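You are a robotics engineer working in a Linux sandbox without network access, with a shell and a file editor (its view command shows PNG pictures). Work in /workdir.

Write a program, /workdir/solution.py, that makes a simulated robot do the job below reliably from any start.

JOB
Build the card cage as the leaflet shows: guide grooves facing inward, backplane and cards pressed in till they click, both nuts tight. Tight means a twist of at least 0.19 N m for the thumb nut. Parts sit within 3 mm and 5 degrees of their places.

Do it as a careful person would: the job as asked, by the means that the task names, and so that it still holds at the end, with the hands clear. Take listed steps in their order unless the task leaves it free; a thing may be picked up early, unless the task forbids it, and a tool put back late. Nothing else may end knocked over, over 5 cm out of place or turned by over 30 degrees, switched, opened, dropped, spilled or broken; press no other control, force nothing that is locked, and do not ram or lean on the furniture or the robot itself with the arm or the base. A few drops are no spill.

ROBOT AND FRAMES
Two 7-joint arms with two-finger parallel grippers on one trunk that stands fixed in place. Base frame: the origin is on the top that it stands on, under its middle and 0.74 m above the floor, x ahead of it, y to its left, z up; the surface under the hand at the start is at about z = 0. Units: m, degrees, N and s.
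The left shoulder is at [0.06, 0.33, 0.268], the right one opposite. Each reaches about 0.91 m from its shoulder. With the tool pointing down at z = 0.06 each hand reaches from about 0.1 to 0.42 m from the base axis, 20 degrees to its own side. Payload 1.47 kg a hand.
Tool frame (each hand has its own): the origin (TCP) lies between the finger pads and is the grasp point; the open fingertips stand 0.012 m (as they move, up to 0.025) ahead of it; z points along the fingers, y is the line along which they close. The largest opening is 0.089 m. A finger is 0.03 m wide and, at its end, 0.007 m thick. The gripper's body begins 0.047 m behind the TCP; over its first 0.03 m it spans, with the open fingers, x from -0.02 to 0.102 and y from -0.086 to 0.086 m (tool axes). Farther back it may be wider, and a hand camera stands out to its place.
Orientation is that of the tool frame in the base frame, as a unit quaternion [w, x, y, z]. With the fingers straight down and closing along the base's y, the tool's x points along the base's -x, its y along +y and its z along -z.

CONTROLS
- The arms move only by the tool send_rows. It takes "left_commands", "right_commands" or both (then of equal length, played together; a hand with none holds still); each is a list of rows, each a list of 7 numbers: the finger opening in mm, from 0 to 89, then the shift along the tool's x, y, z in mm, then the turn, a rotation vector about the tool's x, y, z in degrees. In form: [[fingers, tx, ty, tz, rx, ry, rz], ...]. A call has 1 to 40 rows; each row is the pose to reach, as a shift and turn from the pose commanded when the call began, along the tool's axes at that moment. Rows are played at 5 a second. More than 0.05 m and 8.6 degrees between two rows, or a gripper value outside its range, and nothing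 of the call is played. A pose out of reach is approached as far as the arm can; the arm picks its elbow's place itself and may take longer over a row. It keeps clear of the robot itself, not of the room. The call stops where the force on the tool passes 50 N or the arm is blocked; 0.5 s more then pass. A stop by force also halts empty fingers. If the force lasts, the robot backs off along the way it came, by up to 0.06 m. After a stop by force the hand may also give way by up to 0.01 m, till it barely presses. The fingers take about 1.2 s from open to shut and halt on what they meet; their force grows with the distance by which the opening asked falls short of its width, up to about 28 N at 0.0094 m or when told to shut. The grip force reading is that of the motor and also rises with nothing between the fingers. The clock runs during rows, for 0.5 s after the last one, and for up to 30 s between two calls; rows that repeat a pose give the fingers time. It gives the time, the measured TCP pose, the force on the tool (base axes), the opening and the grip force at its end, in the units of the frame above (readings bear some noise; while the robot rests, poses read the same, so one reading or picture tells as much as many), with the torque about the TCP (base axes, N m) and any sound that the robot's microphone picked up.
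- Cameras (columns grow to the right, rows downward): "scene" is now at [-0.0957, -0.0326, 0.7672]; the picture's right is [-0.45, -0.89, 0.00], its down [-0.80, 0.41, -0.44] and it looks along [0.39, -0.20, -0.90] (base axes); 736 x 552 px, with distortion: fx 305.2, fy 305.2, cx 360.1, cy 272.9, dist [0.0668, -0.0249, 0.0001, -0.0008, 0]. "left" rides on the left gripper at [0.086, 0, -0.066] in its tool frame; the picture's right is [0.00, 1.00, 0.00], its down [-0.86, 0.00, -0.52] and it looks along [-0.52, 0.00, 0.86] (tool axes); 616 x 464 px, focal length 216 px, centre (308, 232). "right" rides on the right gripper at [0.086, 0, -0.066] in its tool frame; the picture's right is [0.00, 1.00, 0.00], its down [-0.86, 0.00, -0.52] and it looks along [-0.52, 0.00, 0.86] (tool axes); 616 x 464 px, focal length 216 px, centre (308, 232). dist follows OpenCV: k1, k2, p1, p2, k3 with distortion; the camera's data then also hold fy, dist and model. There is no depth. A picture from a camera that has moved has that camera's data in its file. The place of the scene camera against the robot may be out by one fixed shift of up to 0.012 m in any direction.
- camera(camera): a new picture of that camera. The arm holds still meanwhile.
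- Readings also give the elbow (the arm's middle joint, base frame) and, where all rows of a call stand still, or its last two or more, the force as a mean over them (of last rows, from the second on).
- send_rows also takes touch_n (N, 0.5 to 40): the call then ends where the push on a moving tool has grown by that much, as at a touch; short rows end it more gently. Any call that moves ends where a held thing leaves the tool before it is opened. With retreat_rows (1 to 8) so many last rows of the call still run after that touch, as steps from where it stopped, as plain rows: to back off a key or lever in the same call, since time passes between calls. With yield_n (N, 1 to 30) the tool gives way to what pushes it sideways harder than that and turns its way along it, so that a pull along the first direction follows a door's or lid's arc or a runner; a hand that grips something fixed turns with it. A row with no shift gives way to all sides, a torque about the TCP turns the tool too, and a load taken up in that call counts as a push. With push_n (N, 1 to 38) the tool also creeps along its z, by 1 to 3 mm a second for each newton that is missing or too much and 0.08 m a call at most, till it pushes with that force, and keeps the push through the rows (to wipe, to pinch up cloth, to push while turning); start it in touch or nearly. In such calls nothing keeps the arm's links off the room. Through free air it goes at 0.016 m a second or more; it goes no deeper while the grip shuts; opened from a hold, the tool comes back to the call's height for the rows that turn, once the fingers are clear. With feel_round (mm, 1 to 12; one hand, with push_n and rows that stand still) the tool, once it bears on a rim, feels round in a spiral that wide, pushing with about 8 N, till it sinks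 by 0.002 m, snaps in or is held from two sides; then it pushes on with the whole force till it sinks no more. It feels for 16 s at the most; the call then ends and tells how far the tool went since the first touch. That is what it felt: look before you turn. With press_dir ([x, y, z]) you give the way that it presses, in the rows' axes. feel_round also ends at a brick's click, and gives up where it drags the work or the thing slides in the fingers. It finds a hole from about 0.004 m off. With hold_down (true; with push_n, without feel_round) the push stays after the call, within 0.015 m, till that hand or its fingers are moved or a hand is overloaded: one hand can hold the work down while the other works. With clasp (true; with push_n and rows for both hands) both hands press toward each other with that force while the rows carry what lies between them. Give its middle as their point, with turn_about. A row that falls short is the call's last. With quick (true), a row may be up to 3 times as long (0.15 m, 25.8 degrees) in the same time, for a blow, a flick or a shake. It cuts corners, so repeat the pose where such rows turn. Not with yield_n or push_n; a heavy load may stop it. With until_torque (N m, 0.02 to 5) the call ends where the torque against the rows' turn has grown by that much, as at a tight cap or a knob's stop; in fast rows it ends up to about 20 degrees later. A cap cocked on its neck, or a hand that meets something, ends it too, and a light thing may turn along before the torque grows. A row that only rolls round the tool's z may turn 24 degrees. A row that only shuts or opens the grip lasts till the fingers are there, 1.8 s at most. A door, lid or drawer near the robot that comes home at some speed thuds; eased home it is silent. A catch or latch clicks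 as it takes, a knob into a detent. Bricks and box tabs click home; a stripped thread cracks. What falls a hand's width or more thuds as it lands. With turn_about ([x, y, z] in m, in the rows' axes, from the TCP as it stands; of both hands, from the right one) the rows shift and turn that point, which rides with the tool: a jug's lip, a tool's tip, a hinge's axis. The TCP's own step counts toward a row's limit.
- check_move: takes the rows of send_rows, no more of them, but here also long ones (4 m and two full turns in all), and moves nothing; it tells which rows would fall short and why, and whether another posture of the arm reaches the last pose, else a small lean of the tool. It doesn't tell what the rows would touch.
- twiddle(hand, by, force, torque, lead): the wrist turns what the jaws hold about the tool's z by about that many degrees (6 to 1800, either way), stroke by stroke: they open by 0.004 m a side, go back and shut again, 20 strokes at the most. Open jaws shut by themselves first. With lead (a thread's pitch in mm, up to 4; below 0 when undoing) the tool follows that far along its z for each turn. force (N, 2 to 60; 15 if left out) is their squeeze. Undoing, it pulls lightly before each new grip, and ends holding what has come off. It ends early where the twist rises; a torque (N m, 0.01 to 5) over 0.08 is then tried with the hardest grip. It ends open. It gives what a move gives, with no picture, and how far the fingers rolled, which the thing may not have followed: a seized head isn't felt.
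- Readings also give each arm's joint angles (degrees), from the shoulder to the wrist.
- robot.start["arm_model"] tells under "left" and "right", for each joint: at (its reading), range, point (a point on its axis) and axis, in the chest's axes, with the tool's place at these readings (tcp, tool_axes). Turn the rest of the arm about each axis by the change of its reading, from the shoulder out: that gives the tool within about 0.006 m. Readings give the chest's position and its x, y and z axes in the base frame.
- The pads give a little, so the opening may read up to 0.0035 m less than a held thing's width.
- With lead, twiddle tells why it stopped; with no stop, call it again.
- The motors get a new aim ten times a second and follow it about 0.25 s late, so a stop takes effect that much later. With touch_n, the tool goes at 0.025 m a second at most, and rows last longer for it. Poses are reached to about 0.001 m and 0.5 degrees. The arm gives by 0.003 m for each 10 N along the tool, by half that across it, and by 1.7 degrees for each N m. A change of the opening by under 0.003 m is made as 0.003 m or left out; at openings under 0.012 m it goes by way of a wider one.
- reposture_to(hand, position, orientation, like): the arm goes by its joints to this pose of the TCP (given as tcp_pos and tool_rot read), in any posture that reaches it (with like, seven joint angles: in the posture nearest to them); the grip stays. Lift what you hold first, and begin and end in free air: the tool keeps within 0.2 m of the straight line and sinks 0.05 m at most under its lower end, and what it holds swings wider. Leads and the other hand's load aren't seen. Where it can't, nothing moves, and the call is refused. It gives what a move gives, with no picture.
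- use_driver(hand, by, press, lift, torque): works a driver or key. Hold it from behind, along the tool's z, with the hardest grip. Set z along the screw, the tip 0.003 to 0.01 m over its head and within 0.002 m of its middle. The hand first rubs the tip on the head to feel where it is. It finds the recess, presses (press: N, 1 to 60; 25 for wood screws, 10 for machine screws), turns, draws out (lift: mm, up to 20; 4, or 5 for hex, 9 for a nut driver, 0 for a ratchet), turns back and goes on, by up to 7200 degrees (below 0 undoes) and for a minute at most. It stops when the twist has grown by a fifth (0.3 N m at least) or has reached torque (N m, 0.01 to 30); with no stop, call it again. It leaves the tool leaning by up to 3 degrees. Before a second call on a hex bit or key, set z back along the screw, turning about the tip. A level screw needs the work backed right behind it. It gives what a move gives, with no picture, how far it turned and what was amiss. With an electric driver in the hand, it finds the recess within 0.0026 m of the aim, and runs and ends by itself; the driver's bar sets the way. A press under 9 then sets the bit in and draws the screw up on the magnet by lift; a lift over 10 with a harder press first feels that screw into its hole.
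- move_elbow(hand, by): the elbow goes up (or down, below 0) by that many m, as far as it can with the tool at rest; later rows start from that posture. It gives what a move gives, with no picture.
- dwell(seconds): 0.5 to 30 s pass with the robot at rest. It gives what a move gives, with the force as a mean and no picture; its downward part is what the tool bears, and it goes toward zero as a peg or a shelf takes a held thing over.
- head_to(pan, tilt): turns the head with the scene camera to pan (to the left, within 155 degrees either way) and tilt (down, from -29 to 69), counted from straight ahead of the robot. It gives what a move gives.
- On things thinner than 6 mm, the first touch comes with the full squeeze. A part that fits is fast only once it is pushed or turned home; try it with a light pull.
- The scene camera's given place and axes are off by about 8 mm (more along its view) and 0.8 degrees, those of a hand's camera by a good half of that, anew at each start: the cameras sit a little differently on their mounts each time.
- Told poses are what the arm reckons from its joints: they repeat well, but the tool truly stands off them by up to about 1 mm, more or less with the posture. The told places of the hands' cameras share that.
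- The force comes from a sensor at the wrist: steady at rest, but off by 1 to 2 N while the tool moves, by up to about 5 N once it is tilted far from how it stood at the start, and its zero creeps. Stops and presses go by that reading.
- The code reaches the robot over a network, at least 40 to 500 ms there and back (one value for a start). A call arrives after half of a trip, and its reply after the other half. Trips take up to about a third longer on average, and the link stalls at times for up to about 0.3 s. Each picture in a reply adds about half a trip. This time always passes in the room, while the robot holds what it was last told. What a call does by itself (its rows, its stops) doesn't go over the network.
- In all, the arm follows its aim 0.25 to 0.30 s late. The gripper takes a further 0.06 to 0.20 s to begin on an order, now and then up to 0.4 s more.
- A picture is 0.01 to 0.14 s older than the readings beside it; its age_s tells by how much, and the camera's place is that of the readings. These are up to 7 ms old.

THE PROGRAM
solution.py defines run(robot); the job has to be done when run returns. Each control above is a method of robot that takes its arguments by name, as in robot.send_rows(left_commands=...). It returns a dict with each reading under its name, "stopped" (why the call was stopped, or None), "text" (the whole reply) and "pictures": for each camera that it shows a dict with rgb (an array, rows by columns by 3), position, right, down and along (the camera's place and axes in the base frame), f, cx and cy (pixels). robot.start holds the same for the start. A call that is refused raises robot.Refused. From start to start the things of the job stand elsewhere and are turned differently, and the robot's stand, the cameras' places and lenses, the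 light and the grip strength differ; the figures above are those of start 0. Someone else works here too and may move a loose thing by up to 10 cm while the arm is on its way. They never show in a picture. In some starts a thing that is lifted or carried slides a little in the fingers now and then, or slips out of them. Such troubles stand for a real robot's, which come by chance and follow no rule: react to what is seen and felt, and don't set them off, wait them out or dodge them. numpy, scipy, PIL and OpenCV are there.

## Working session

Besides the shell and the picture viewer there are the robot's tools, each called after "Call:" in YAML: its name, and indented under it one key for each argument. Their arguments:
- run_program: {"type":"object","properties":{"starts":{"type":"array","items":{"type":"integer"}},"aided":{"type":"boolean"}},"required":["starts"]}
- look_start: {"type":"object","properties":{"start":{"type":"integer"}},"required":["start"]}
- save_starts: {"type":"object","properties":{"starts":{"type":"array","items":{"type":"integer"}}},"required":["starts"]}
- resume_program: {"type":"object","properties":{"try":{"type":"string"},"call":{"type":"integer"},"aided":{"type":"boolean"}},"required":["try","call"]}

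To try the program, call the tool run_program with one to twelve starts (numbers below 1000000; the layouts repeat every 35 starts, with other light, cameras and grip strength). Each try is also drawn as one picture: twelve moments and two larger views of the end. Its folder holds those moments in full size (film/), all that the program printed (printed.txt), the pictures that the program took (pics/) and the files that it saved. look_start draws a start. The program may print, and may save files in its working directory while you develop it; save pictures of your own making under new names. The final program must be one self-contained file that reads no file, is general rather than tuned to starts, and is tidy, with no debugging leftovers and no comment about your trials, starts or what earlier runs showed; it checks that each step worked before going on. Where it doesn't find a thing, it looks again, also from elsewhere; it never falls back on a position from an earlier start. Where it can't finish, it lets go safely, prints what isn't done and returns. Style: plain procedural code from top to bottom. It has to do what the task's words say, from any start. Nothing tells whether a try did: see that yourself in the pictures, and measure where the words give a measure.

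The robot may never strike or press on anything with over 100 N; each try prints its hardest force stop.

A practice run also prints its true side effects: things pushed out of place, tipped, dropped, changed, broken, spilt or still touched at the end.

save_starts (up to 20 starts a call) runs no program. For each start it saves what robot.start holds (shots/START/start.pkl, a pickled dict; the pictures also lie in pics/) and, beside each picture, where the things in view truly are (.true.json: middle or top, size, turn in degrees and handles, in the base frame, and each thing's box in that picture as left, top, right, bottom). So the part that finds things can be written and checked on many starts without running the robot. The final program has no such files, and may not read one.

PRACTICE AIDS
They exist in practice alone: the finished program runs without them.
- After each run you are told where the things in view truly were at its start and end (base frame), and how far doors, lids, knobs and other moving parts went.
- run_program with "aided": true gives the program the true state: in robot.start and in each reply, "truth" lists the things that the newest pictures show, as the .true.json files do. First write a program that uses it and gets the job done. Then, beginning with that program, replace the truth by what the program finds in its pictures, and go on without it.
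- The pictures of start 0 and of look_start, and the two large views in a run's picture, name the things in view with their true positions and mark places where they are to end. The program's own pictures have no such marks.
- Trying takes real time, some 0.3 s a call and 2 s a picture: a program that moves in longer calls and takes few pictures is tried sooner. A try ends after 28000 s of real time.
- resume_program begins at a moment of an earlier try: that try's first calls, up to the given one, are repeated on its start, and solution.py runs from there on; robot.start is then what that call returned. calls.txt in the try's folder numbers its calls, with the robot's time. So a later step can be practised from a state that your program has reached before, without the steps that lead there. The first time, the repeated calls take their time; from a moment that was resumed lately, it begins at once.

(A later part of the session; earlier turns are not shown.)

```bash
cd /workdir && cat src/i_know.py && cat src/e_find.py
```

```text
# ---------------------------------------------------------------- keeping track of things

SURE = 0.4  # the share of matched edges from which a thing counts as seen


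def is_known(name):
    return where(name)[2, 3] > NOWHERE[2, 3] / 2


def is_near(A, B, shift, turn):
    change = twist(inv(A) @ B)
    return np.linalg.norm(change[:3]) < shift and np.linalg.norm(change[3:]) < turn


def name_cards(views):
    """Tells the cards in the rack apart by the colours of their handles."""
    corner = where('rack')[:2, 3] - 25 * CELL
    maps = colour_maps(views, [(colour, 99) for colour in COLOURS], corner, (51, 51), joined([]))
    handles = carry(where('rack'), [(x, y, 0) for x in RACK_SLOTS for y in (-10, 0, 10)])
    i, j = np.rint((handles[:, :2] - corner) / CELL).astype(int).T
    for name, slot in zip(CARDS, linear_sum_assignment(-maps[:, j, i].reshape(4, 4, 3).sum(2))[1]):
        things[name]['pose'] = pose(RACK_SLOTS[slot], 0, 4)


def look_round(hand, distance, direction, rolls):
    views = []
    for roll in rolls:
        go(hand, upright(hand, distance, direction, HIGH, roll))
        views.append(look(hand))
    return [align(view) for view in views]


def look_over(T, rolls=(-120, 0, 120)):
    """Pictures from above a place, with the hand that is nearest to it."""
    hand = min(HANDS, key=lambda side: bearing(side, T)[0] + 100 * (side in state['parked']))
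    distance, direction = bearing(hand, T)
    return look_round(hand, np.clip(distance, 250, 520), SIDE[hand] * max(SIDE[hand] * direction, -72), rolls)


def lookouts():
    """The places from above which all of the bench can be seen."""
    places = [where(name) for name in ('rack', 'holder', 'cage') if is_known(name)]
    return places + [upright(hand, 300, direction, 0) for hand in HANDS for direction in (0, -70 * SIDE[hand])]


def seek(names, views=()):
    """Looks down from above where the things were, and then elsewhere, till they are found."""
    views = list(views)
    places = [where(name) for name in names if is_known(name)]
    for name in names:
        put(name, NOWHERE)
    for T in places + lookouts():
        views += look_over(T)
        if all([is_known(name) or find(name, views[-9:]) for name in names]):
            return views
    raise RuntimeError('not found: ' + ', '.join(name for name in names if not is_known(name)))


def survey():
    """Looks round with each hand, learns how its camera sits, and finds all the things."""
    list_things()
    views, state['mount'] = {}, {}
    for hand in HANDS[::-1]:
        views[hand] = look_round(hand, 300, -37 * SIDE[hand], range(-150, 151, 60))
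        calibrate_roughly(views[hand])
    both = views['left'] + views['right']
    found = [name for name in ('rack', 'holder', 'cage', 'backplane') if find(name, both, least=0.3)]
    for hand in HANDS:
        calibrate(views[hand], found)
    for name in found:
        put(name, NOWHERE)
    missing = [name for name in ('rack', 'holder', 'cage', 'backplane', 'leaflet', 'bar', *NUTS) if not find(name, both)]
    _log('survey: missing', missing, 'mounts', [twist(inv(MOUNT) @ state['mount'][hand]) for hand in HANDS])
    missing = [name for name in missing if name != 'leaflet']
    both = seek(missing, both) if missing else both
    name_cards(both)
    state['home'] = where('cage')[:3, 3]
    state['mat'] = colour_maps(both, [('mat', 1)], MAP_CORNER, MAP_SIZE, solids(things))[0]


def refit(name, view, shift):
    """Corrects the place of a thing that stands on the bench, known to about that shift; returns the match."""
    T = where(name)
    put(name, T if name == 'spot' else flat(T))
    match = fit([(name, view)], {name: (shift, shift, 0.8, 0, 0, 0.4 * shift)}, search=shift > 2)
    _log('   refit', name, round(match, 2), twist(inv(T) @ where(name)), _error(name))
    if match < SURE:
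        put(name, T)
    return match


def refit_rider(name, view, spreads):
    """Corrects the pose of a part against the thing in which it stands; returns the match."""
    return fit([(name, view)], {name: spreads}, search=max(spreads) > 2)


def support(views, T, samples):
    """How strongly the pictures show an edge at each sample."""
    traces = [trace(view, T, samples, 3) for view in views]
    return np.mean([(weight * np.exp(-0.5 * (offset / 1.2) ** 2)).max(1) for weight, offset, _, _ in traces], 0)


def refit_slide(name, views, pivot, guesses):
    """Tries whether the part has slid upright and tipped about the pivot's x, by about these (mm, degrees).

    Only a change that the pictures clearly bear out is taken.
    """
    start = best = where(name)
    base, samples = things[name]['base'], visible_edges(name, views[0])
    if len(samples[0]) == 0:
        return
    slope = trace(views[0], start, samples, 1)[2]
    for slide, tip in guesses:
        things['pivot'] = {'shape': shape([], []), 'pose': pivot, 'base': None}
        put(name, start, 'pivot')
        fit([('pivot', view) for view in views], {'pivot': (0.1, 0.3, slide, tip + 0.05, 0.05, 0.05)})
        telling = abs(slope @ twist(inv(best) @ where(name))) > 2
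        gain = (support(views, where(name), samples) - support(views, best, samples))[telling].sum() / (telling.sum() + 8)
        risen = base in HANDS and where('pivot')[2, 3] > pivot[2, 3] + 1
        if gain > (0.22 if tip else 0.17) + 0.15 * risen:
            best = where(name)
            _log('   SLID', name, round(gain, 2), telling.sum(), twist(inv(pivot) @ where('pivot'))[1:4], _error(name))
    put(name, best, base)
    del things['pivot']


def refit_load(hand, view, earlier=()):
    """Looks whether the part has slid down or tipped between the pads since it was gripped.

    Earlier pictures, which show it against another background, help to tell its edges from others.
    """
    name, T = load_of(hand), where(hand)
    views = [view] + [{**other, 'tool': view['tool']} for other in earlier]
    pads = pose(*carry(T, (0, 0, fingertip(gap_of(hand)) - 8)), rz=np.degrees(np.arctan2(T[1, 1], T[0, 1])))
    things[name]['pose'] = things[name]['gripped']
    refit_slide(name, views, pads, ((3, 0), (8, 0), (3, 3), (8, 8)))
    _log('   load', _error(name))


def is_in_place(name, view):
    """Looks whether a loose thing still lies where it was; if it does not, finds where it has gone."""
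    T, match = where(name), refit(name, view, 4)
    if match < 0.55 or name == 'bar':
        if not find(name, [view], T[:2, 3], (130, 130), least=max(match, 0.5)) and match < SURE:
            rise(view['hand'])
            seek([name])
            return False
    step = things[name]['symmetry']
    put(name, where(name) @ pose(rz=step * round(wrap(yaw_of(T) - yaw_of(where(name))) / step)))
    return is_near(T, where(name), 10, 6)


def rests(name):
    """How a part may come to rest on a spot: the spots of colour, and the poses that show them."""
    colours = things[name]['shape']['colours']
    ways = [(colours, [pose(rz=turn) for turn in range(0, 180, 30 if name in GUIDES else 180)])]
    if name in GUIDES:
        ways.append(([spots('white', 14, range(-36, 37, 12), (-2, 2)), surround(116, 40, 'not white')],
                     [pose(-44, 0, z, ry=90) @ pose(rz=turn) for z, turn in ((7, 0), (6, -90))]))
    if name == 'bar':
        ways = [(colours, [pose(), pose(-6, 0, 8, ry=90)])]
    if name in NUTS:
        ways = [(colours, [pose(), upturn(name)]),
                ([spots('yellow', 17, (-3, 3), (-5, 5)), surround(50, 56)],
                 [pose(z=12.5, rz=turn) @ pose(-9, ry=90) @ pose(rz=90) for turn in range(0, 360, 15)])]
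    if name in CARDS:
        ways = [([spots('not mat', 8, (-33, 24), (-44, -34, 34, 44)), spots('vivid', 16, (40, 44), (-10, 0, 10)),
                  spots('mat', 8, (-48, 44), (-48, -40, 40, 48)), surround(124, 130)],
                 [pose(z=z, ry=tilt) @ pose(z=-48.5, rz=turn) for z, tilt, turn in ((8.7, 88, 0), (6.2, 83, 180))])]
    return ways


def fit_rest(name, views, T, poses):
    """Leaves the part on the spot near T, in that of the poses which the views bear out best; returns the match.

    The spot is flat on the mat unless the part clearly rests on something.
    """
    results = []
    for rest in poses:
        for start, loose in ((flat(T), 0), (moved(T, (0, 0, max(7 - T[2, 3], 0))), 1)):
            put('spot', start)
            things[name].update(base='spot', pose=rest)
            pairs = [('spot', view) for view in clearest('spot', views, 4)]
            fit(pairs, {'spot': (5, 5, 7 * loose, 2 * loose, 5 * loose, 5)})
            match = fit(pairs, {'spot': (1, 1, 0.7 + loose, 0.3 + loose, 0.3 + loose, 1)})
            results.append((match - 0.08 * loose + 0.05 * min(where('spot')[2, 3] + 1.5, 0), where('spot'), rest))
    _log('   rest', name, np.array([result[0] for result in results]), twist(T)[[0, 1, 5]])
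    match, things['spot']['pose'], things[name]['pose'] = max(results, key=lambda result: result[0])
    return match


def find_groove(name, views):
    """Of the poses in which a guide fills the same room, takes that whose groove shows best in the views."""
    def evidence(T):
        things[name]['pose'] = T
        seen = [(view, visible_edges(name, view)) for view in views]
        return sum((support([view], where(name), samples) - 0.2).sum() for view, samples in seen if len(samples[0]))

    whole = things[name]['shape']
    choices = [things[name]['pose'] @ end @ pose(rz=turn) for end in (pose(), upturn(name)) for turn in (0, 180)]
    things[name]['shape'] = groove_shape()
    _log('   groove', np.array([evidence(T) for T in choices]))
    things[name].update(pose=max(choices, key=evidence), shape=whole)


def top_of(name):
    return carry(where(name), things[name]['shape']['boxes'].reshape(-1, 3))[:, 2].max()


def look_closely(name):
    """Pictures of a part on its spot from as low as a hand gets, from up to four sides."""
    room, poses = obstacles(name), {hand: [] for hand in HANDS}
    for hand in HANDS:
        for heading in range(0, 360, 90):
            side = flat(where('spot')) @ pose(rz=heading)
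            heights = [side @ downward(-30, 0, top_of(name) + z, 0) for z in (35, 70, 110, 150)]
            poses[hand] += [T for T in heights if strain(hand, T, 70, room) < np.inf
                            and bearing(hand, T)[0] > 250 - T[2, 3] / 2][:1]
    hand, views = max(HANDS, key=lambda side: len(poses[side]) - 0.5 * (side in state['parked'])), []
    for T in poses[hand]:
        go(hand, raised(T, hand_blocks(70)))
        move(hand, T, gap=70, rests=2)
        views.append(look(hand))
        rise(hand)
    return views


def search(name, near):
    """Looks for a fallen part near a place and then all over the bench, and finds out how it rests."""
    for rider in family('spot')[1:]:
        put(rider, where(rider))
    views, ground = [], ['holder'] * (name in GUIDES + NUTS)
    for place, reach in [(near, 160)] + [(T, 400) for T in [near] + lookouts()]:
        put(name, NOWHERE)
        views += look_over(place, (-120, 0, 120) if reach < 400 else (-60, 60, 150))
        guesses, finds = [], []
        for things['spot']['shape']['colours'], poses in rests(name):
            guesses += [(*guess, poses[:3]) for guess in likely_places('spot', views[-6:], place[:2, 3], (reach, reach), ground)]
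        if place is near and reach == 400:
            guesses += heaped_places(name, views, near[:2, 3], [pose(), *rests(name)[-1][1][:2]])
        for colour_match, T, poses in guesses:
            match = fit_rest(name, views[-6:], T, poses)
            if match > 0.4 and not overlap(solids([name]), solids(set(things) - {name, *ground}), -4):
                finds.append((colour_match + match, where('spot'), things[name]['pose']))
        if finds:
            _, T, rest = max(finds, key=lambda one: one[0])
            put('spot', T)
            things[name].update(base='spot', pose=rest)
            close = look_closely(name) or views[-3:]
            if fit_rest(name, close, T, [rest] + [other for _, poses in rests(name) for other in poses]) > 0.55:
                if name in GUIDES:
                    find_groove(name, close)
                for view in (views[-3:] + close) * (name == 'bar'):
                    refit_slide(name, [view], where(name) @ pose(rx=90), ((3, 0), (8, 0), (16, 0)))
                _log('FOUND', name, twist(where(name)), _error(name))
                return
    put(name, NOWHERE)
    raise RuntimeError(f'the {name} is not found')


def locate(name, places, near):
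    """Finds a part that has got away: at one of the places (base, pose), or else on the mat."""
    for base, T in places:
        put(name, NOWHERE)
        views = look_over(where(base) @ T)
        for view in views:
            refit(base, view, 3)
        results = []
        for spreads in ((1, 1, 1, 1, 1, 1), (2, 3, 4, 3, 2, 2), (3, 5, 10, 6, 3, 3)):
            things[name].update(base=base, pose=T)
            results.append((fit([(name, view) for view in views], {name: spreads}), things[name]['pose']))
            _log('   locate', name, base, round(results[-1][0], 2), twist(inv(T) @ things[name]['pose']), _error(name))
        match, things[name]['pose'] = max(results, key=lambda result: result[0] + 0.05 * (result is results[0]))
        if match > 0.5:
            return
    search(name, near)


# ---------------------------------------------------------------- finding things by their colours
# Ranges of brightness, warmth and greenness, as logarithms against the colour of the mat.

PAINT = {'mat': ((-0.6, -0.14, -0.08), (0.35, 0.15, 0.08)), 'black': ((-4, -0.1, -0.2), (-0.55, 0.8, 0.12)),
         'steel': ((-0.7, 0.18, -0.1), (0.7, 0.52, 0.06)), 'white': ((-0.1, 0.3, -0.1), (1.2, 0.8, 0.1)),
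         'red': ((-1.0, 0.9, -1.5), (0.5, 4, -0.2)), 'green': ((-0.9, -0.3, 0.25), (0.4, 0.6, 1.5)),
         'blue': ((-0.8, -2.5, -0.4), (0.5, -0.25, 0.1)), 'yellow': ((-0.7, 0.85, 0.08), (0.7, 4, 1.2))}
PAINT.update({f'{colour} card': ((-2.4, *PAINT[colour][0][1:]), PAINT[colour][1]) for colour in COLOURS})
CELL = 4.0
MAP_CORNER, MAP_SIZE = np.array([-200, -1000]), (290, 500)
CORNERS = np.array([(x, y, z) for x in (-1, 1) for y in (-1, 1) for z in (-1, 1)], float)


def painted(view, colour):
    """Where the picture has that colour, as ones and zeros."""
    if colour.startswith('not '):
        return 1 - painted(view, colour[4:])
    if 'tones' not in view:
        rgb = cv2.GaussianBlur(view['rgb'].astype(np.float32), (0, 0), 0.7) + 6
        upper = rgb[:260:4, ::4].reshape(-1, 3)
        blueness = upper[:, 2] / upper[:, 0]
        low, high = np.percentile(blueness, [78, 95])
        r, g, b = cv2.split(np.log(rgb / np.median(upper[(blueness >= low) & (blueness <= high)], 0)))
        view['tones'] = cv2.merge([(r + g + b) / 3, r - b, g - (r + b) / 2])
    ranges = [PAINT[c] for c in (COLOURS if colour == 'vivid' else [colour])]
    return np.max([cv2.inRange(view['tones'], np.array(low), np.array(high)) for low, high in ranges], 0) / np.float32(255)


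def outlook(view, screens):
    """How well each pixel shows the bench: best straight down, not at all behind the gripper or the screens."""
    E = eye(view)
    rows, columns = np.indices(view['rgb'].shape[:2], np.float32)
    x, y = (columns - view['centre'][0]) / view['f'], (rows - view['centre'][1]) / view['f']
    steep = -(E[2, 0] * x + E[2, 1] * y + E[2, 2]) / np.sqrt(1 + x * x + y * y)
    weight = (np.maximum(steep, 0) ** 2 * (400 / E[2, 3]) ** 2).astype(np.float32)
    for frame, half in zip(*joined([screens, blocks(view['tool'], gripper_boxes(view['gap'])[1:])])):
        X = carry(inv(E) @ frame, CORNERS * half)
        cuts = [a + (b - a) * (10 - a[2]) / (b[2] - a[2]) for a in X[X[:, 2] < 10] for b in X[X[:, 2] > 10]]
        if (X[:, 2] > 10).any():
            pixels = project(view, np.array([*X[X[:, 2] > 10], *cuts]))
            cv2.fillConvexPoly(weight, cv2.convexHull(np.rint(pixels).astype(np.int32)), 0)
    return weight


def colour_maps(views, wanted, corner, size, screens):
    """Plans of the bench, one for each (colour, height): the share of the views that show the colour there."""
    shown, seen = np.full((2, len(wanted), size[1], size[0]), 0.03, np.float32)
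    shown *= 0.2
    for view in views:
        weight, U = outlook(view, screens), inv(eye(view))
        K = np.array([[view['f'], 0, view['centre'][0]], [0, view['f'], view['centre'][1]], [0, 0, 1]])
        for k, (colour, z) in enumerate(wanted):
            H = K @ U[:3] @ np.array([[CELL, 0, corner[0]], [0, CELL, corner[1]], [0, 0, z], [0, 0, 1]])
            for total, picture in ((shown[k], weight * painted(view, colour)), (seen[k], weight)):
                total += cv2.warpPerspective(picture, H, tuple(size), flags=cv2.INTER_LINEAR | cv2.WARP_INVERSE_MAP)
    return shown / seen


def likely_places(name, views, middle, reach, ignored=()):
    """The free poses on the bench, within reach (x, y) of the middle, at which the thing's colours fit best."""
    groups = things[name]['shape']['colours']
    frames, halves = solids(other for other in things if other not in (*family(name), *ignored))
    border = int(max(np.linalg.norm(points, axis=1).max() for _, _, points in groups) / CELL) + 2
    half = np.ceil(np.array(reach) / CELL).astype(int)
    corner = np.array(middle) - (half + border) * CELL
    maps = colour_maps(views, [group[:2] for group in groups], corner, 2 * (half + border) + 1, (frames, halves + 4))
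    yaws = np.arange(0, things[name]['symmetry'], 5.0)
    score = np.ones((len(yaws), 2 * half[1] + 1, 2 * half[0] + 1), np.float32)
    for chart, (_, _, points) in zip(maps, groups):
        for layer, yaw in zip(score, yaws):
            cells = np.rint(points @ pose(rz=yaw)[:2, :2].T / CELL).astype(int) + border
            layer *= sum(chart[j:j + layer.shape[0], i:i + layer.shape[1]] for i, j in cells) / len(cells)
    places = []
    for _ in range(8):
        k, j, i = np.unravel_index(score.argmax(), score.shape)
        match, T = score[k, j, i] ** (1 / len(groups)), pose(*corner + CELL * (np.array([i, j]) + border), rz=yaws[k])
        core = things[name]['shape']['boxes'][:1] + [(7, 7, 0), (-7, -7, 0)]
        if match > 0.55 and not overlap(blocks(T, core), (frames, halves), -1) and (name != 'spot' or is_open(T)):
            places.append((match, T))
        score[abs(wrap(yaws - yaws[k])) < 30, max(j - 7, 0):j + 8, max(i - 7, 0):i + 8] = 0
    return [place for place in places[:5] if place[0] > 0.85 * places[0][0]]


def colour_room(name, views, corner):
    """For each free cell (x, y, z) of the room beyond a corner, the share of the views that show the part's colour."""
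    colour = 'white' if name in GUIDES else 'yellow' if name in NUTS else name if name in CARDS else 'black'
    twins = solids(guide for guide in GUIDES if guide != name and name in GUIDES)
    room = colour_maps(views, [(colour, k * CELL) for k in range(45)], corner[:2], (81, 81), twins).T
    cells = np.argwhere(room > 0.1)
    for frame, half in zip(*solids(other for other in things if other != name)):
        room[tuple(cells[(abs(carry(inv(frame), corner + CELL * cells)) < half + 2).all(1)].T)] = 0
    return room


def fill_room(room, points):
    """Poses (in cells) that bring these points into well-filled cells, with their matches; level ones are preferred."""
    def matches(guesses):
        turns = Rotation.from_euler('xyz', guesses[:, 3:], degrees=True).as_matrix()
        cells = ((points - points.mean(0)) @ turns.transpose(0, 2, 1) + guesses[:, None, :3]) / CELL
        return map_coordinates(room, cells.T, order=1).mean(0) - 0.001 * np.hypot(*guesses[:, 3:5].T)

    chance = state['chance']
    guesses = chance.normal(size=(8000, 6)) * (15, 15, 15, 20, 20, 999)
    guesses[:, :3] += CELL * chance.choice(np.argwhere(room >= 0.7 * room.max()), 8000)
    guesses = guesses[matches(guesses).argsort()[-150:]]
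    for step in np.geomspace(8, 1, 14):
        tries = guesses + chance.normal(size=(20, 150, 6)) * np.linspace(0, step, 20)[:, None, None]
        guesses = tries[matches(tries.reshape(-1, 6)).reshape(20, 150).argmax(0), np.arange(150)]
    return [(match, pose(x, y, z, rz=rz) @ pose(ry=ry) @ pose(rx=rx) @ pose(*-points.mean(0)))
            for match, (x, y, z, rx, ry, rz) in zip(matches(guesses), guesses)]


def heaped_places(name, views, middle, poses):
    """Spots near the middle, at any height and slant, on which the part in one of the poses has its colour."""
    corner, coloured = np.r_[middle - 40 * CELL, 0], things[name]['shape']['boxes'][:3 if name in CARDS else 1]
    room = colour_room(name, views, corner)
    body = np.concatenate([state['chance'].uniform(*block, (60 // len(coloured), 3)) for block in coloured])
    places = [(match, moved(T, corner), rest) for rest in poses for match, T in fill_room(room, carry(rest, body))]
    distinct = []
    for match, T, rest in sorted(places, key=lambda place: -place[0]):
        if match > 0.35 and not any(is_near(T @ rest, U @ other, 10, 12) for _, U, (other,) in distinct):
            distinct.append((match, T, [rest]))
    return distinct[:10]


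def clearest(name, views, count):
    """The views that show most of the thing, all from one hand."""
    def worth(view):
        return len(visible_edges(name, view)[0]) / np.linalg.norm(where(name)[:3, 3] - eye(view)[:3, 3]) ** 2
    views = sorted(views, key=worth, reverse=True)
    return [view for view in views if view['hand'] == views[0]['hand']][:count]


def find(name, views, middle=(300, 0), reach=(560, 920), least=0.5):
    """Searches the views for the thing and leaves it at the best place; tells whether it is really there."""
    before, results = things[name]['pose'], [(0.0, 0.0, None)]
    for colour_match, T in likely_places(name, views, middle, reach):
        put(name, T)
        pairs = [(name, view) for view in clearest(name, views, 3)]
        fit(pairs, {name: (6, 6, 0, 0, 0, 2.5)})
        results.append((colour_match, fit(pairs, {name: (2, 2, 1.5, 0.3, 0.3, 1)}), where(name)))
        _log('   cand', name, twist(where(name))[[0, 1, 5]], round(colour_match, 2), round(results[-1][1], 2))
    _, edge_match, T = max(results, key=lambda result: result[0] + result[1])
    things[name]['pose'] = T if edge_match > least else before
    return edge_match > least
```

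```bash
cd /workdir && cat src/a_geom.py src/d_see.py src/f_world.py
```

```text
"""Builds the card cage: backplane, rear guides, front guides, the four cards, the bar and the two nuts.

The things are found with the hands' cameras, by their colours and then by their edges. Each part is gripped from
above, let into its seat by touch and checked; a step that goes amiss is done anew.
"""
import cv2
import numpy as np
from scipy.ndimage import map_coordinates
from scipy.optimize import linear_sum_assignment
from scipy.spatial.transform import Rotation

HANDS = ('left', 'right')


# ---------------------------------------------------------------- frames (mm, degrees, 4 x 4 poses)

def pose(x=0.0, y=0.0, z=0.0, rx=0.0, ry=0.0, rz=0.0):
    """The pose with this shift and this rotation vector."""
    T = np.eye(4)
    T[:3, :3] = cv2.Rodrigues(np.radians([rx, ry, rz], dtype=float))[0]
    T[:3, 3] = x, y, z
    return T


def twist(T):
    """Shift and rotation vector of a pose: the inverse of pose()."""
    return np.r_[T[:3, 3], np.degrees(Rotation.from_matrix(T[:3, :3]).as_rotvec())]


def inv(T):
    U = np.eye(4)
    U[:3, :3] = T[:3, :3].T
    U[:3, 3] = -T[:3, :3].T @ T[:3, 3]
    return U


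def carry(T, points):
    return np.asarray(points, float) @ T[:3, :3].T + T[:3, 3]


def moved(T, shift):
    """The pose shifted along the base axes."""
    U = T.copy()
    U[:3, 3] += shift
    return U


def wrap(angle):
    return (angle + 180.0) % 360.0 - 180.0


def yaw_of(T):
    return np.degrees(np.arctan2(T[1, 0] - T[0, 1], T[0, 0] + T[1, 1]))


def flat(T):
    """The level pose on the bench right under this one."""
    return pose(*T[:2, 3], 0, rz=yaw_of(T))


def unit(v):
    return v / (np.linalg.norm(v, axis=-1, keepdims=True) + 1e-12)


def downward(x, y, z, heading, lean=0.0):
    """Tool pointing down, its camera looking toward the heading; lean swings the fingers toward it."""
    return pose(x, y, z, rz=heading) @ pose(ry=180.0 - lean)


# ---------------------------------------------------------------- what is known of the room
# Each thing has a shape and a pose; the pose counts from what it rides on: the bench (None), a thing or a hand.

state = {}
things = {}


def put(name, T, base=None):
    """Notes that the thing is at this pose of the base frame and from now on rides on the base."""
    things[name].update(base=base, pose=inv(where(base)) @ T)


def where(name):
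    if name is None:
        return np.eye(4)
    if name in HANDS:
        return state['tool'][name]
    return where(things[name]['base']) @ things[name]['pose']


def family(name):
    """The thing and all that rides on it."""
    return [name] + [member for other in things if things[other]['base'] == name for member in family(other)]


def blocks(T, boxes):
    """Boxes given in a frame, as the poses of their middles and their half sizes."""
    frames = np.repeat(T[None], len(boxes), 0)
    frames[:, :3, 3] = carry(T, boxes.mean(1))
    return frames, (boxes[:, 1] - boxes[:, 0]) / 2


def joined(parts):
    parts = list(parts) + [(np.zeros((0, 4, 4)), np.zeros((0, 3)))]
    return np.concatenate([part[0] for part in parts]), np.concatenate([part[1] for part in parts])


def solids(names):
    return joined(blocks(where(name), things[name]['shape']['boxes']) for name in names)


def overlap(ours, theirs, margin):
    """Whether any of our blocks comes nearer than the margin to any of theirs (by separating axes)."""
    (A, a), (B, b) = ours, theirs
    span = B[None, :, :3, 3] - A[:, None, :3, 3]
    extent = np.einsum('nij,nj->ni', abs(A[:, :3, :3]), a)[:, None] + np.einsum('nij,nj->ni', abs(B[:, :3, :3]), b)
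    i, j = np.nonzero((abs(span) < extent + margin).all(2))
    U, V = A[i, :3, :3].transpose(0, 2, 1), B[j, :3, :3].transpose(0, 2, 1)
    axes = np.concatenate([U, V, unit(np.cross(U[:, :, None], V[:, None] + 1e-6)).reshape(-1, 9, 3)], 1)
    gaps = abs(np.einsum('nki,ni->nk', axes, span[i, j]))
    for W, half in ((U, a[i]), (V, b[j])):
        gaps -= np.einsum('nkm,nm->nk', abs(np.einsum('nki,nmi->nkm', axes, W)), half)
    return bool((gaps.max(1) < margin).any())


# ---------------------------------------------------------------- pictures

MOUNT = pose(86.45, 0, -66.1, ry=-31.147) @ pose(rz=90)


def slopes_of(rgb):
    smooth = cv2.GaussianBlur(rgb.astype(np.float32), (0, 0), 0.6)
    return [cv2.Scharr(smooth, -1, dx, 1 - dx, scale=1 / 32) for dx in (1, 0)]


def make_view(hand, picture, gap):
    camera = np.eye(4)
    camera[:3, :3] = Rotation.from_matrix(np.array([picture[k] for k in ('right', 'down', 'along')]).T).as_matrix()
    camera[:3, 3] = np.array(picture['position']) * 1000
    return {'hand': hand, 'told': camera, 'gap': gap, 'rgb': picture['rgb'], 'slopes': slopes_of(picture['rgb']),
            'f': picture['f'], 'centre': np.array([picture['cx'], picture['cy']]) - 0.5}


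def eye(view):
    """The camera's true pose, from how it was found to sit on the tool."""
    return view['tool'] @ state['mount'][view['hand']]


def project(view, X):
    return X[..., :2] / np.maximum(X[..., 2:], 1.0) * view['f'] + view['centre']


def in_picture(view, pixels, margin):
    return (pixels > margin).all(-1) & (pixels < np.array(view['rgb'].shape[1::-1]) - 1 - margin).all(-1)


def hidden(origin, points, frames, halves):
    """Which sight lines from the origin to the points pass through one of the blocks."""
    start = np.einsum('bi,bij->bj', origin - frames[:, :3, 3], frames[:, :3, :3]).astype(np.float32)
    near, far = 0.0, 1.0
    for k in range(3):
        ray = ((points - origin) @ frames[:, :3, k].T).astype(np.float32) + 1e-6
        a, b = (-halves[:, k] - start[:, k]).astype(np.float32) / ray, (halves[:, k] - start[:, k]).astype(np.float32) / ray
        near, far = np.maximum(near, np.minimum(a, b)), np.minimum(far, np.maximum(a, b))
    return (near < far).any(1)


def visible_edges(name, view):
    """The edge samples of a thing and its riders that the view should show, in the thing's frame."""
    members, T, origin = family(name), where(name), eye(view)[:3, 3]
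    rows = []
    for member in members:
        U, edges = where(member), things[member]['shape']['edges']
        rows.append(np.c_[carry(U, edges[:, :3]), edges[:, 3:6] @ U[:3, :3].T, edges[:, 6:9] @ U[:3, :3].T, edges[:, 9:]])
    point, along, normal, shade, radius = np.split(np.concatenate(rows), [3, 6, 9, 10], axis=1)
    sight = unit(origin - point)
    point = point + np.nan_to_num(radius) * unit(np.cross(along, sight))
    seen = ((normal * sight).sum(1) > 0.1) | ~normal.any(1)
    seen &= ~np.isnan(radius[:, 0]) | ((np.cross(along, normal) * sight).sum(1) < 0.1)
    seen &= (abs((along * sight).sum(1)) < 0.97) & in_picture(view, project(view, carry(inv(eye(view)), point)), 4)
    seen = np.flatnonzero(seen & ((point - origin) @ eye(view)[:3, 2] > 25))
    own, others = solids(members), solids(other for other in things if other not in members)
    screens = [(own[0], own[1] - 0.2)]
    if name != 'fingers':
        screens += [(others[0], others[1] + 1.0), blocks(view['tool'], gripper_boxes(view['gap'])[1:])]
    seen = seen[~hidden(origin, point[seen] + 1.5 * sight[seen], *joined(screens))]
    return carry(inv(T), point[seen]), along[seen] @ T[:3, :3], shade[seen, 0]


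def trace(view, T, samples, reach):
    """Looks across each sample for edges in the picture.

    Returns their weights and offsets (pixels), and how the offsets change with the thing's and the camera's pose.
    """
    point, along, shade = samples
    U = inv(eye(view)) @ T
    X = carry(U, point)
    pixel = project(view, X)
    tangent = unit(project(view, X + along @ U[:3, :3].T) - pixel)
    across = np.c_[tangent[:, 1], -tangent[:, 0]]
    steps = np.arange(-2 * reach - 1, 2 * reach + 2) / 2
    at = (pixel[:, None] + steps[:, None] * across[:, None]).astype(np.float32)
    gx, gy = (cv2.remap(slope, at, None, cv2.INTER_CUBIC) for slope in view['slopes'])
    rise = gx * across[:, None, :1] + gy * across[:, None, 1:]
    strength = np.sqrt((rise ** 2).mean(2))
    a, b, c = strength[:, :-2], strength[:, 1:-1], strength[:, 2:]
    lighter = np.where(shade[:, None] > 0, rise[..., 0], rise.sum(2))
    square = ((rise ** 2).sum(2) > 0.8 * (gx ** 2 + gy ** 2).sum(2)) & (lighter * shade[:, None] >= 0)
    weight = np.where((b >= a) & (b > c) & (b > 2) & square[:, 1:-1], b / (b + 5), 0)
    offset = steps[1:-1] + 0.25 * (a - c) / np.minimum(a - 2 * b + c, -1e-3)
    g = np.c_[across * view['f'], -(across * (pixel - view['centre'])).sum(1)] / X[:, 2:]
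    h = g @ U[:3, :3]
    return weight, offset, np.c_[h, np.radians(np.cross(point, h))], -np.c_[g, np.radians(np.cross(X, g))]


def fit(pairs, spreads, mount_spread=(0,) * 6, search=True):
    """Moves things, and the camera on its mount, till their edges lie on those in the pictures.

    pairs lists (thing, view); spreads gives for each thing how unsure its six freedoms are, in its own axes.
    Returns the share of the edge samples that were matched.
    """
    names, hand = list(spreads), pairs[0][1]['hand']
    spread = np.r_[np.ravel([spreads[name] for name in names]), mount_spread] + 1e-4
    total, chance = np.zeros(len(spread)), np.random.default_rng(0)
    for stage, width in enumerate((1.0, 0.35) * search + (0, 0, 0, 0)):
        if stage in (0, 2):
            samples = [visible_edges(name, view) for name, view in pairs]
        weights, offsets, slopes, reach = [], [], [], 24 if width else 4
        for (name, view), some in zip(pairs, samples):
            if len(some[0]):
                weight, offset, by_thing, by_mount = trace(view, where(name), some, reach)
                slope = np.zeros((len(weight), len(spread)))
                slope[:, 6 * names.index(name):][:, :6], slope[:, -6:] = by_thing, by_mount
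                weights.append(weight), offsets.append(offset), slopes.append(slope)
        if sum(map(len, weights)) < 12:
            return 0.0
        weight, offset, slope = np.concatenate(weights), np.concatenate(offsets), np.concatenate(slopes)
        if width:
            step = best_shift(weight, slope, spread * width, chance)
        else:
            scale = (1.5, 1.0, 0.7, 0.6)[stage - 2 * search]
            weight = weight / (1 + (offset / scale) ** 2) ** 2
            nearest = np.arange(len(weight)), weight.argmax(1)
            weight, offset = weight[nearest], offset[nearest]
            normal = slope.T @ (slope * weight[:, None]) + np.diag(spread ** -2)
            step = np.linalg.solve(normal, slope.T @ (weight * offset) - total / spread ** 2)
        total += step
        for k, name in enumerate(names):
            things[name]['pose'] = things[name]['pose'] @ pose(*step[6 * k:6 * k + 6])
        state['mount'][hand] = state['mount'][hand] @ pose(*step[-6:])
    return float(np.mean((weight > 0) & (abs(offset - slope @ step) < 0.9)))


def best_shift(weight, slope, spread, chance):
    """Of many random changes of pose, the one that lays most samples on edges."""
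    some = chance.permutation(len(weight))[:600]
    weight, slope = weight[some], slope[some]
    shifts = chance.normal(size=(3000, len(spread))) * spread * chance.uniform(0.3, 1.3, (3000, 1))
    blur = 1.2 + 0.3 * np.sqrt((slope ** 2 @ spread ** 2).mean())
    cells = np.arange(weight.shape[1])
    merit = np.minimum(weight @ np.exp(-0.5 * ((cells[:, None] - cells) / blur) ** 2), 0.8)
    cell = np.clip(np.rint(2 * shifts @ slope.T).astype(int) + len(cells) // 2, 0, len(cells) - 1)
    return shifts[merit[np.arange(len(some)), cell].sum(1).argmax()]


GUIDES = [f'guide {k + 1}' for k in range(8)]
CARDS = [f'{colour} card' for colour in COLOURS]
NUTS = ['first nut', 'second nut']
NOWHERE = pose(z=-5000)


def list_things():
    def add(name, its_shape, T=NOWHERE, base=None, symmetry=360):
        things[name] = {'shape': its_shape, 'pose': T, 'base': base, 'origin': (base, T), 'symmetry': symmetry,
                        'tried': [], 'seated': False}

    things.clear()
    add('trunk', shape([], round_boxes(0, 62, 52) + [box(-22, 0, 60, 132, 216, 70)]), pose())
    add('mast', shape([], [box(0, 0, 0, 700, 60, 54)]), pose(z=100, ry=-14))
    for hand in HANDS:
        add(hand + ' column', shape([], round_boxes(0, 330, 66)), pose(*SHOULDER[hand][:2]))
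    add('leaflet', easel_shape())
    add('sheet', sheet_shape(), pose(z=4, rx=60), 'leaflet')
    add('rack', rack_shape())
    for name, x, connector in zip(CARDS, RACK_SLOTS, CONNECTORS):
        add(name, card_shape(*connector), pose(x, 0, 4), 'rack')
    add('holder', holder_shape(), symmetry=180)
    for k, name in enumerate(GUIDES):
        add(name, guide_shape(), pose(rz=180 * (k // 4)) @ pose(SLOTS[k % 4], 26, 4.4), 'holder')
    add('spot', shape([], []))
    add('cage', cage_shape())
    add('backplane', board_shape())
    add('bar', bar_shape(), symmetry=180)
    for name in NUTS:
        add(name, nut_shape(), symmetry=1)


def recolour_cage():
    """Sets the spots of colour by which the cage is found to what has been built into it."""
    tops = {name: things[name]['pose'][:2, 3] for name in family('cage')[1:]}
    guides, cards = ([tops[name] + (0, y) for name in names if name in tops for y in ys]
                     for names, ys in ((GUIDES, (-3, 3)), (CARDS, (-10, 0, 10))))
    sockets = [(x, y) for x in SLOTS for y in (-52, 52) if all(np.hypot(*(top - (x, y))) > 5 for top in guides)]
    groups = [('black', 26, sockets), ('white', 95, [] if cards else guides), ('vivid', 116, cards)]
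    things['cage']['shape']['colours'] = [(colour, z, np.array(points)) for colour, z, points in groups if points] + [
        spots('not mat', 3, range(-105, 106, 35), (-58, 0, 58)), spots('not mat', 76, (-113, 113), (-58, -20, 20, 58)),
        surround(270, 190)]


def fingers_view(views):
    """Adds the fingers to the things, and returns a view in which they stand out dark: the brightest of all."""
    things['fingers'] = {'shape': fingers_shape(views[0]['gap']), 'pose': views[0]['tool'], 'base': None}
    return {**views[0], 'slopes': slopes_of(np.max([view['rgb'] for view in views], 0))}


def calibrate_roughly(views):
    """Finds about where a camera sits on the tool, from the fingers alone."""
    hand, pairs, results = views[0]['hand'], [('fingers', fingers_view(views))], []
    for along in (0, 10, -10):
        state['mount'][hand] = MOUNT @ pose(z=along)
        for shift in (6, 3, 1):
            match = fit(pairs, {'fingers': (0,) * 6}, (shift, shift, shift, 0, 0, 0.1))
        results.append((match, state['mount'][hand]))
    state['mount'][hand] = max(results, key=lambda result: result[0])[1]
    del things['fingers']


def calibrate(views, names):
    """Finds just how a camera sits, from the fingers and from things that it saw from several sides."""
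    pairs = [('fingers', fingers_view(views))] * 6 + [(name, view) for name in names for view in views]
    spreads = {'fingers': (0,) * 6, **{name: (3, 3, 1, 0.2, 0.2, 1.5) for name in names}}
    for _ in range(4):
        for name in names:
            fit([(name, view) for view in clearest(name, views, 3)], {name: (2, 2, 1.5, 0, 0, 0.7)})
        fit(pairs, spreads, (1, 1, 1, 0.4, 0.4, 0.5), search=False)
    del things['fingers']
```

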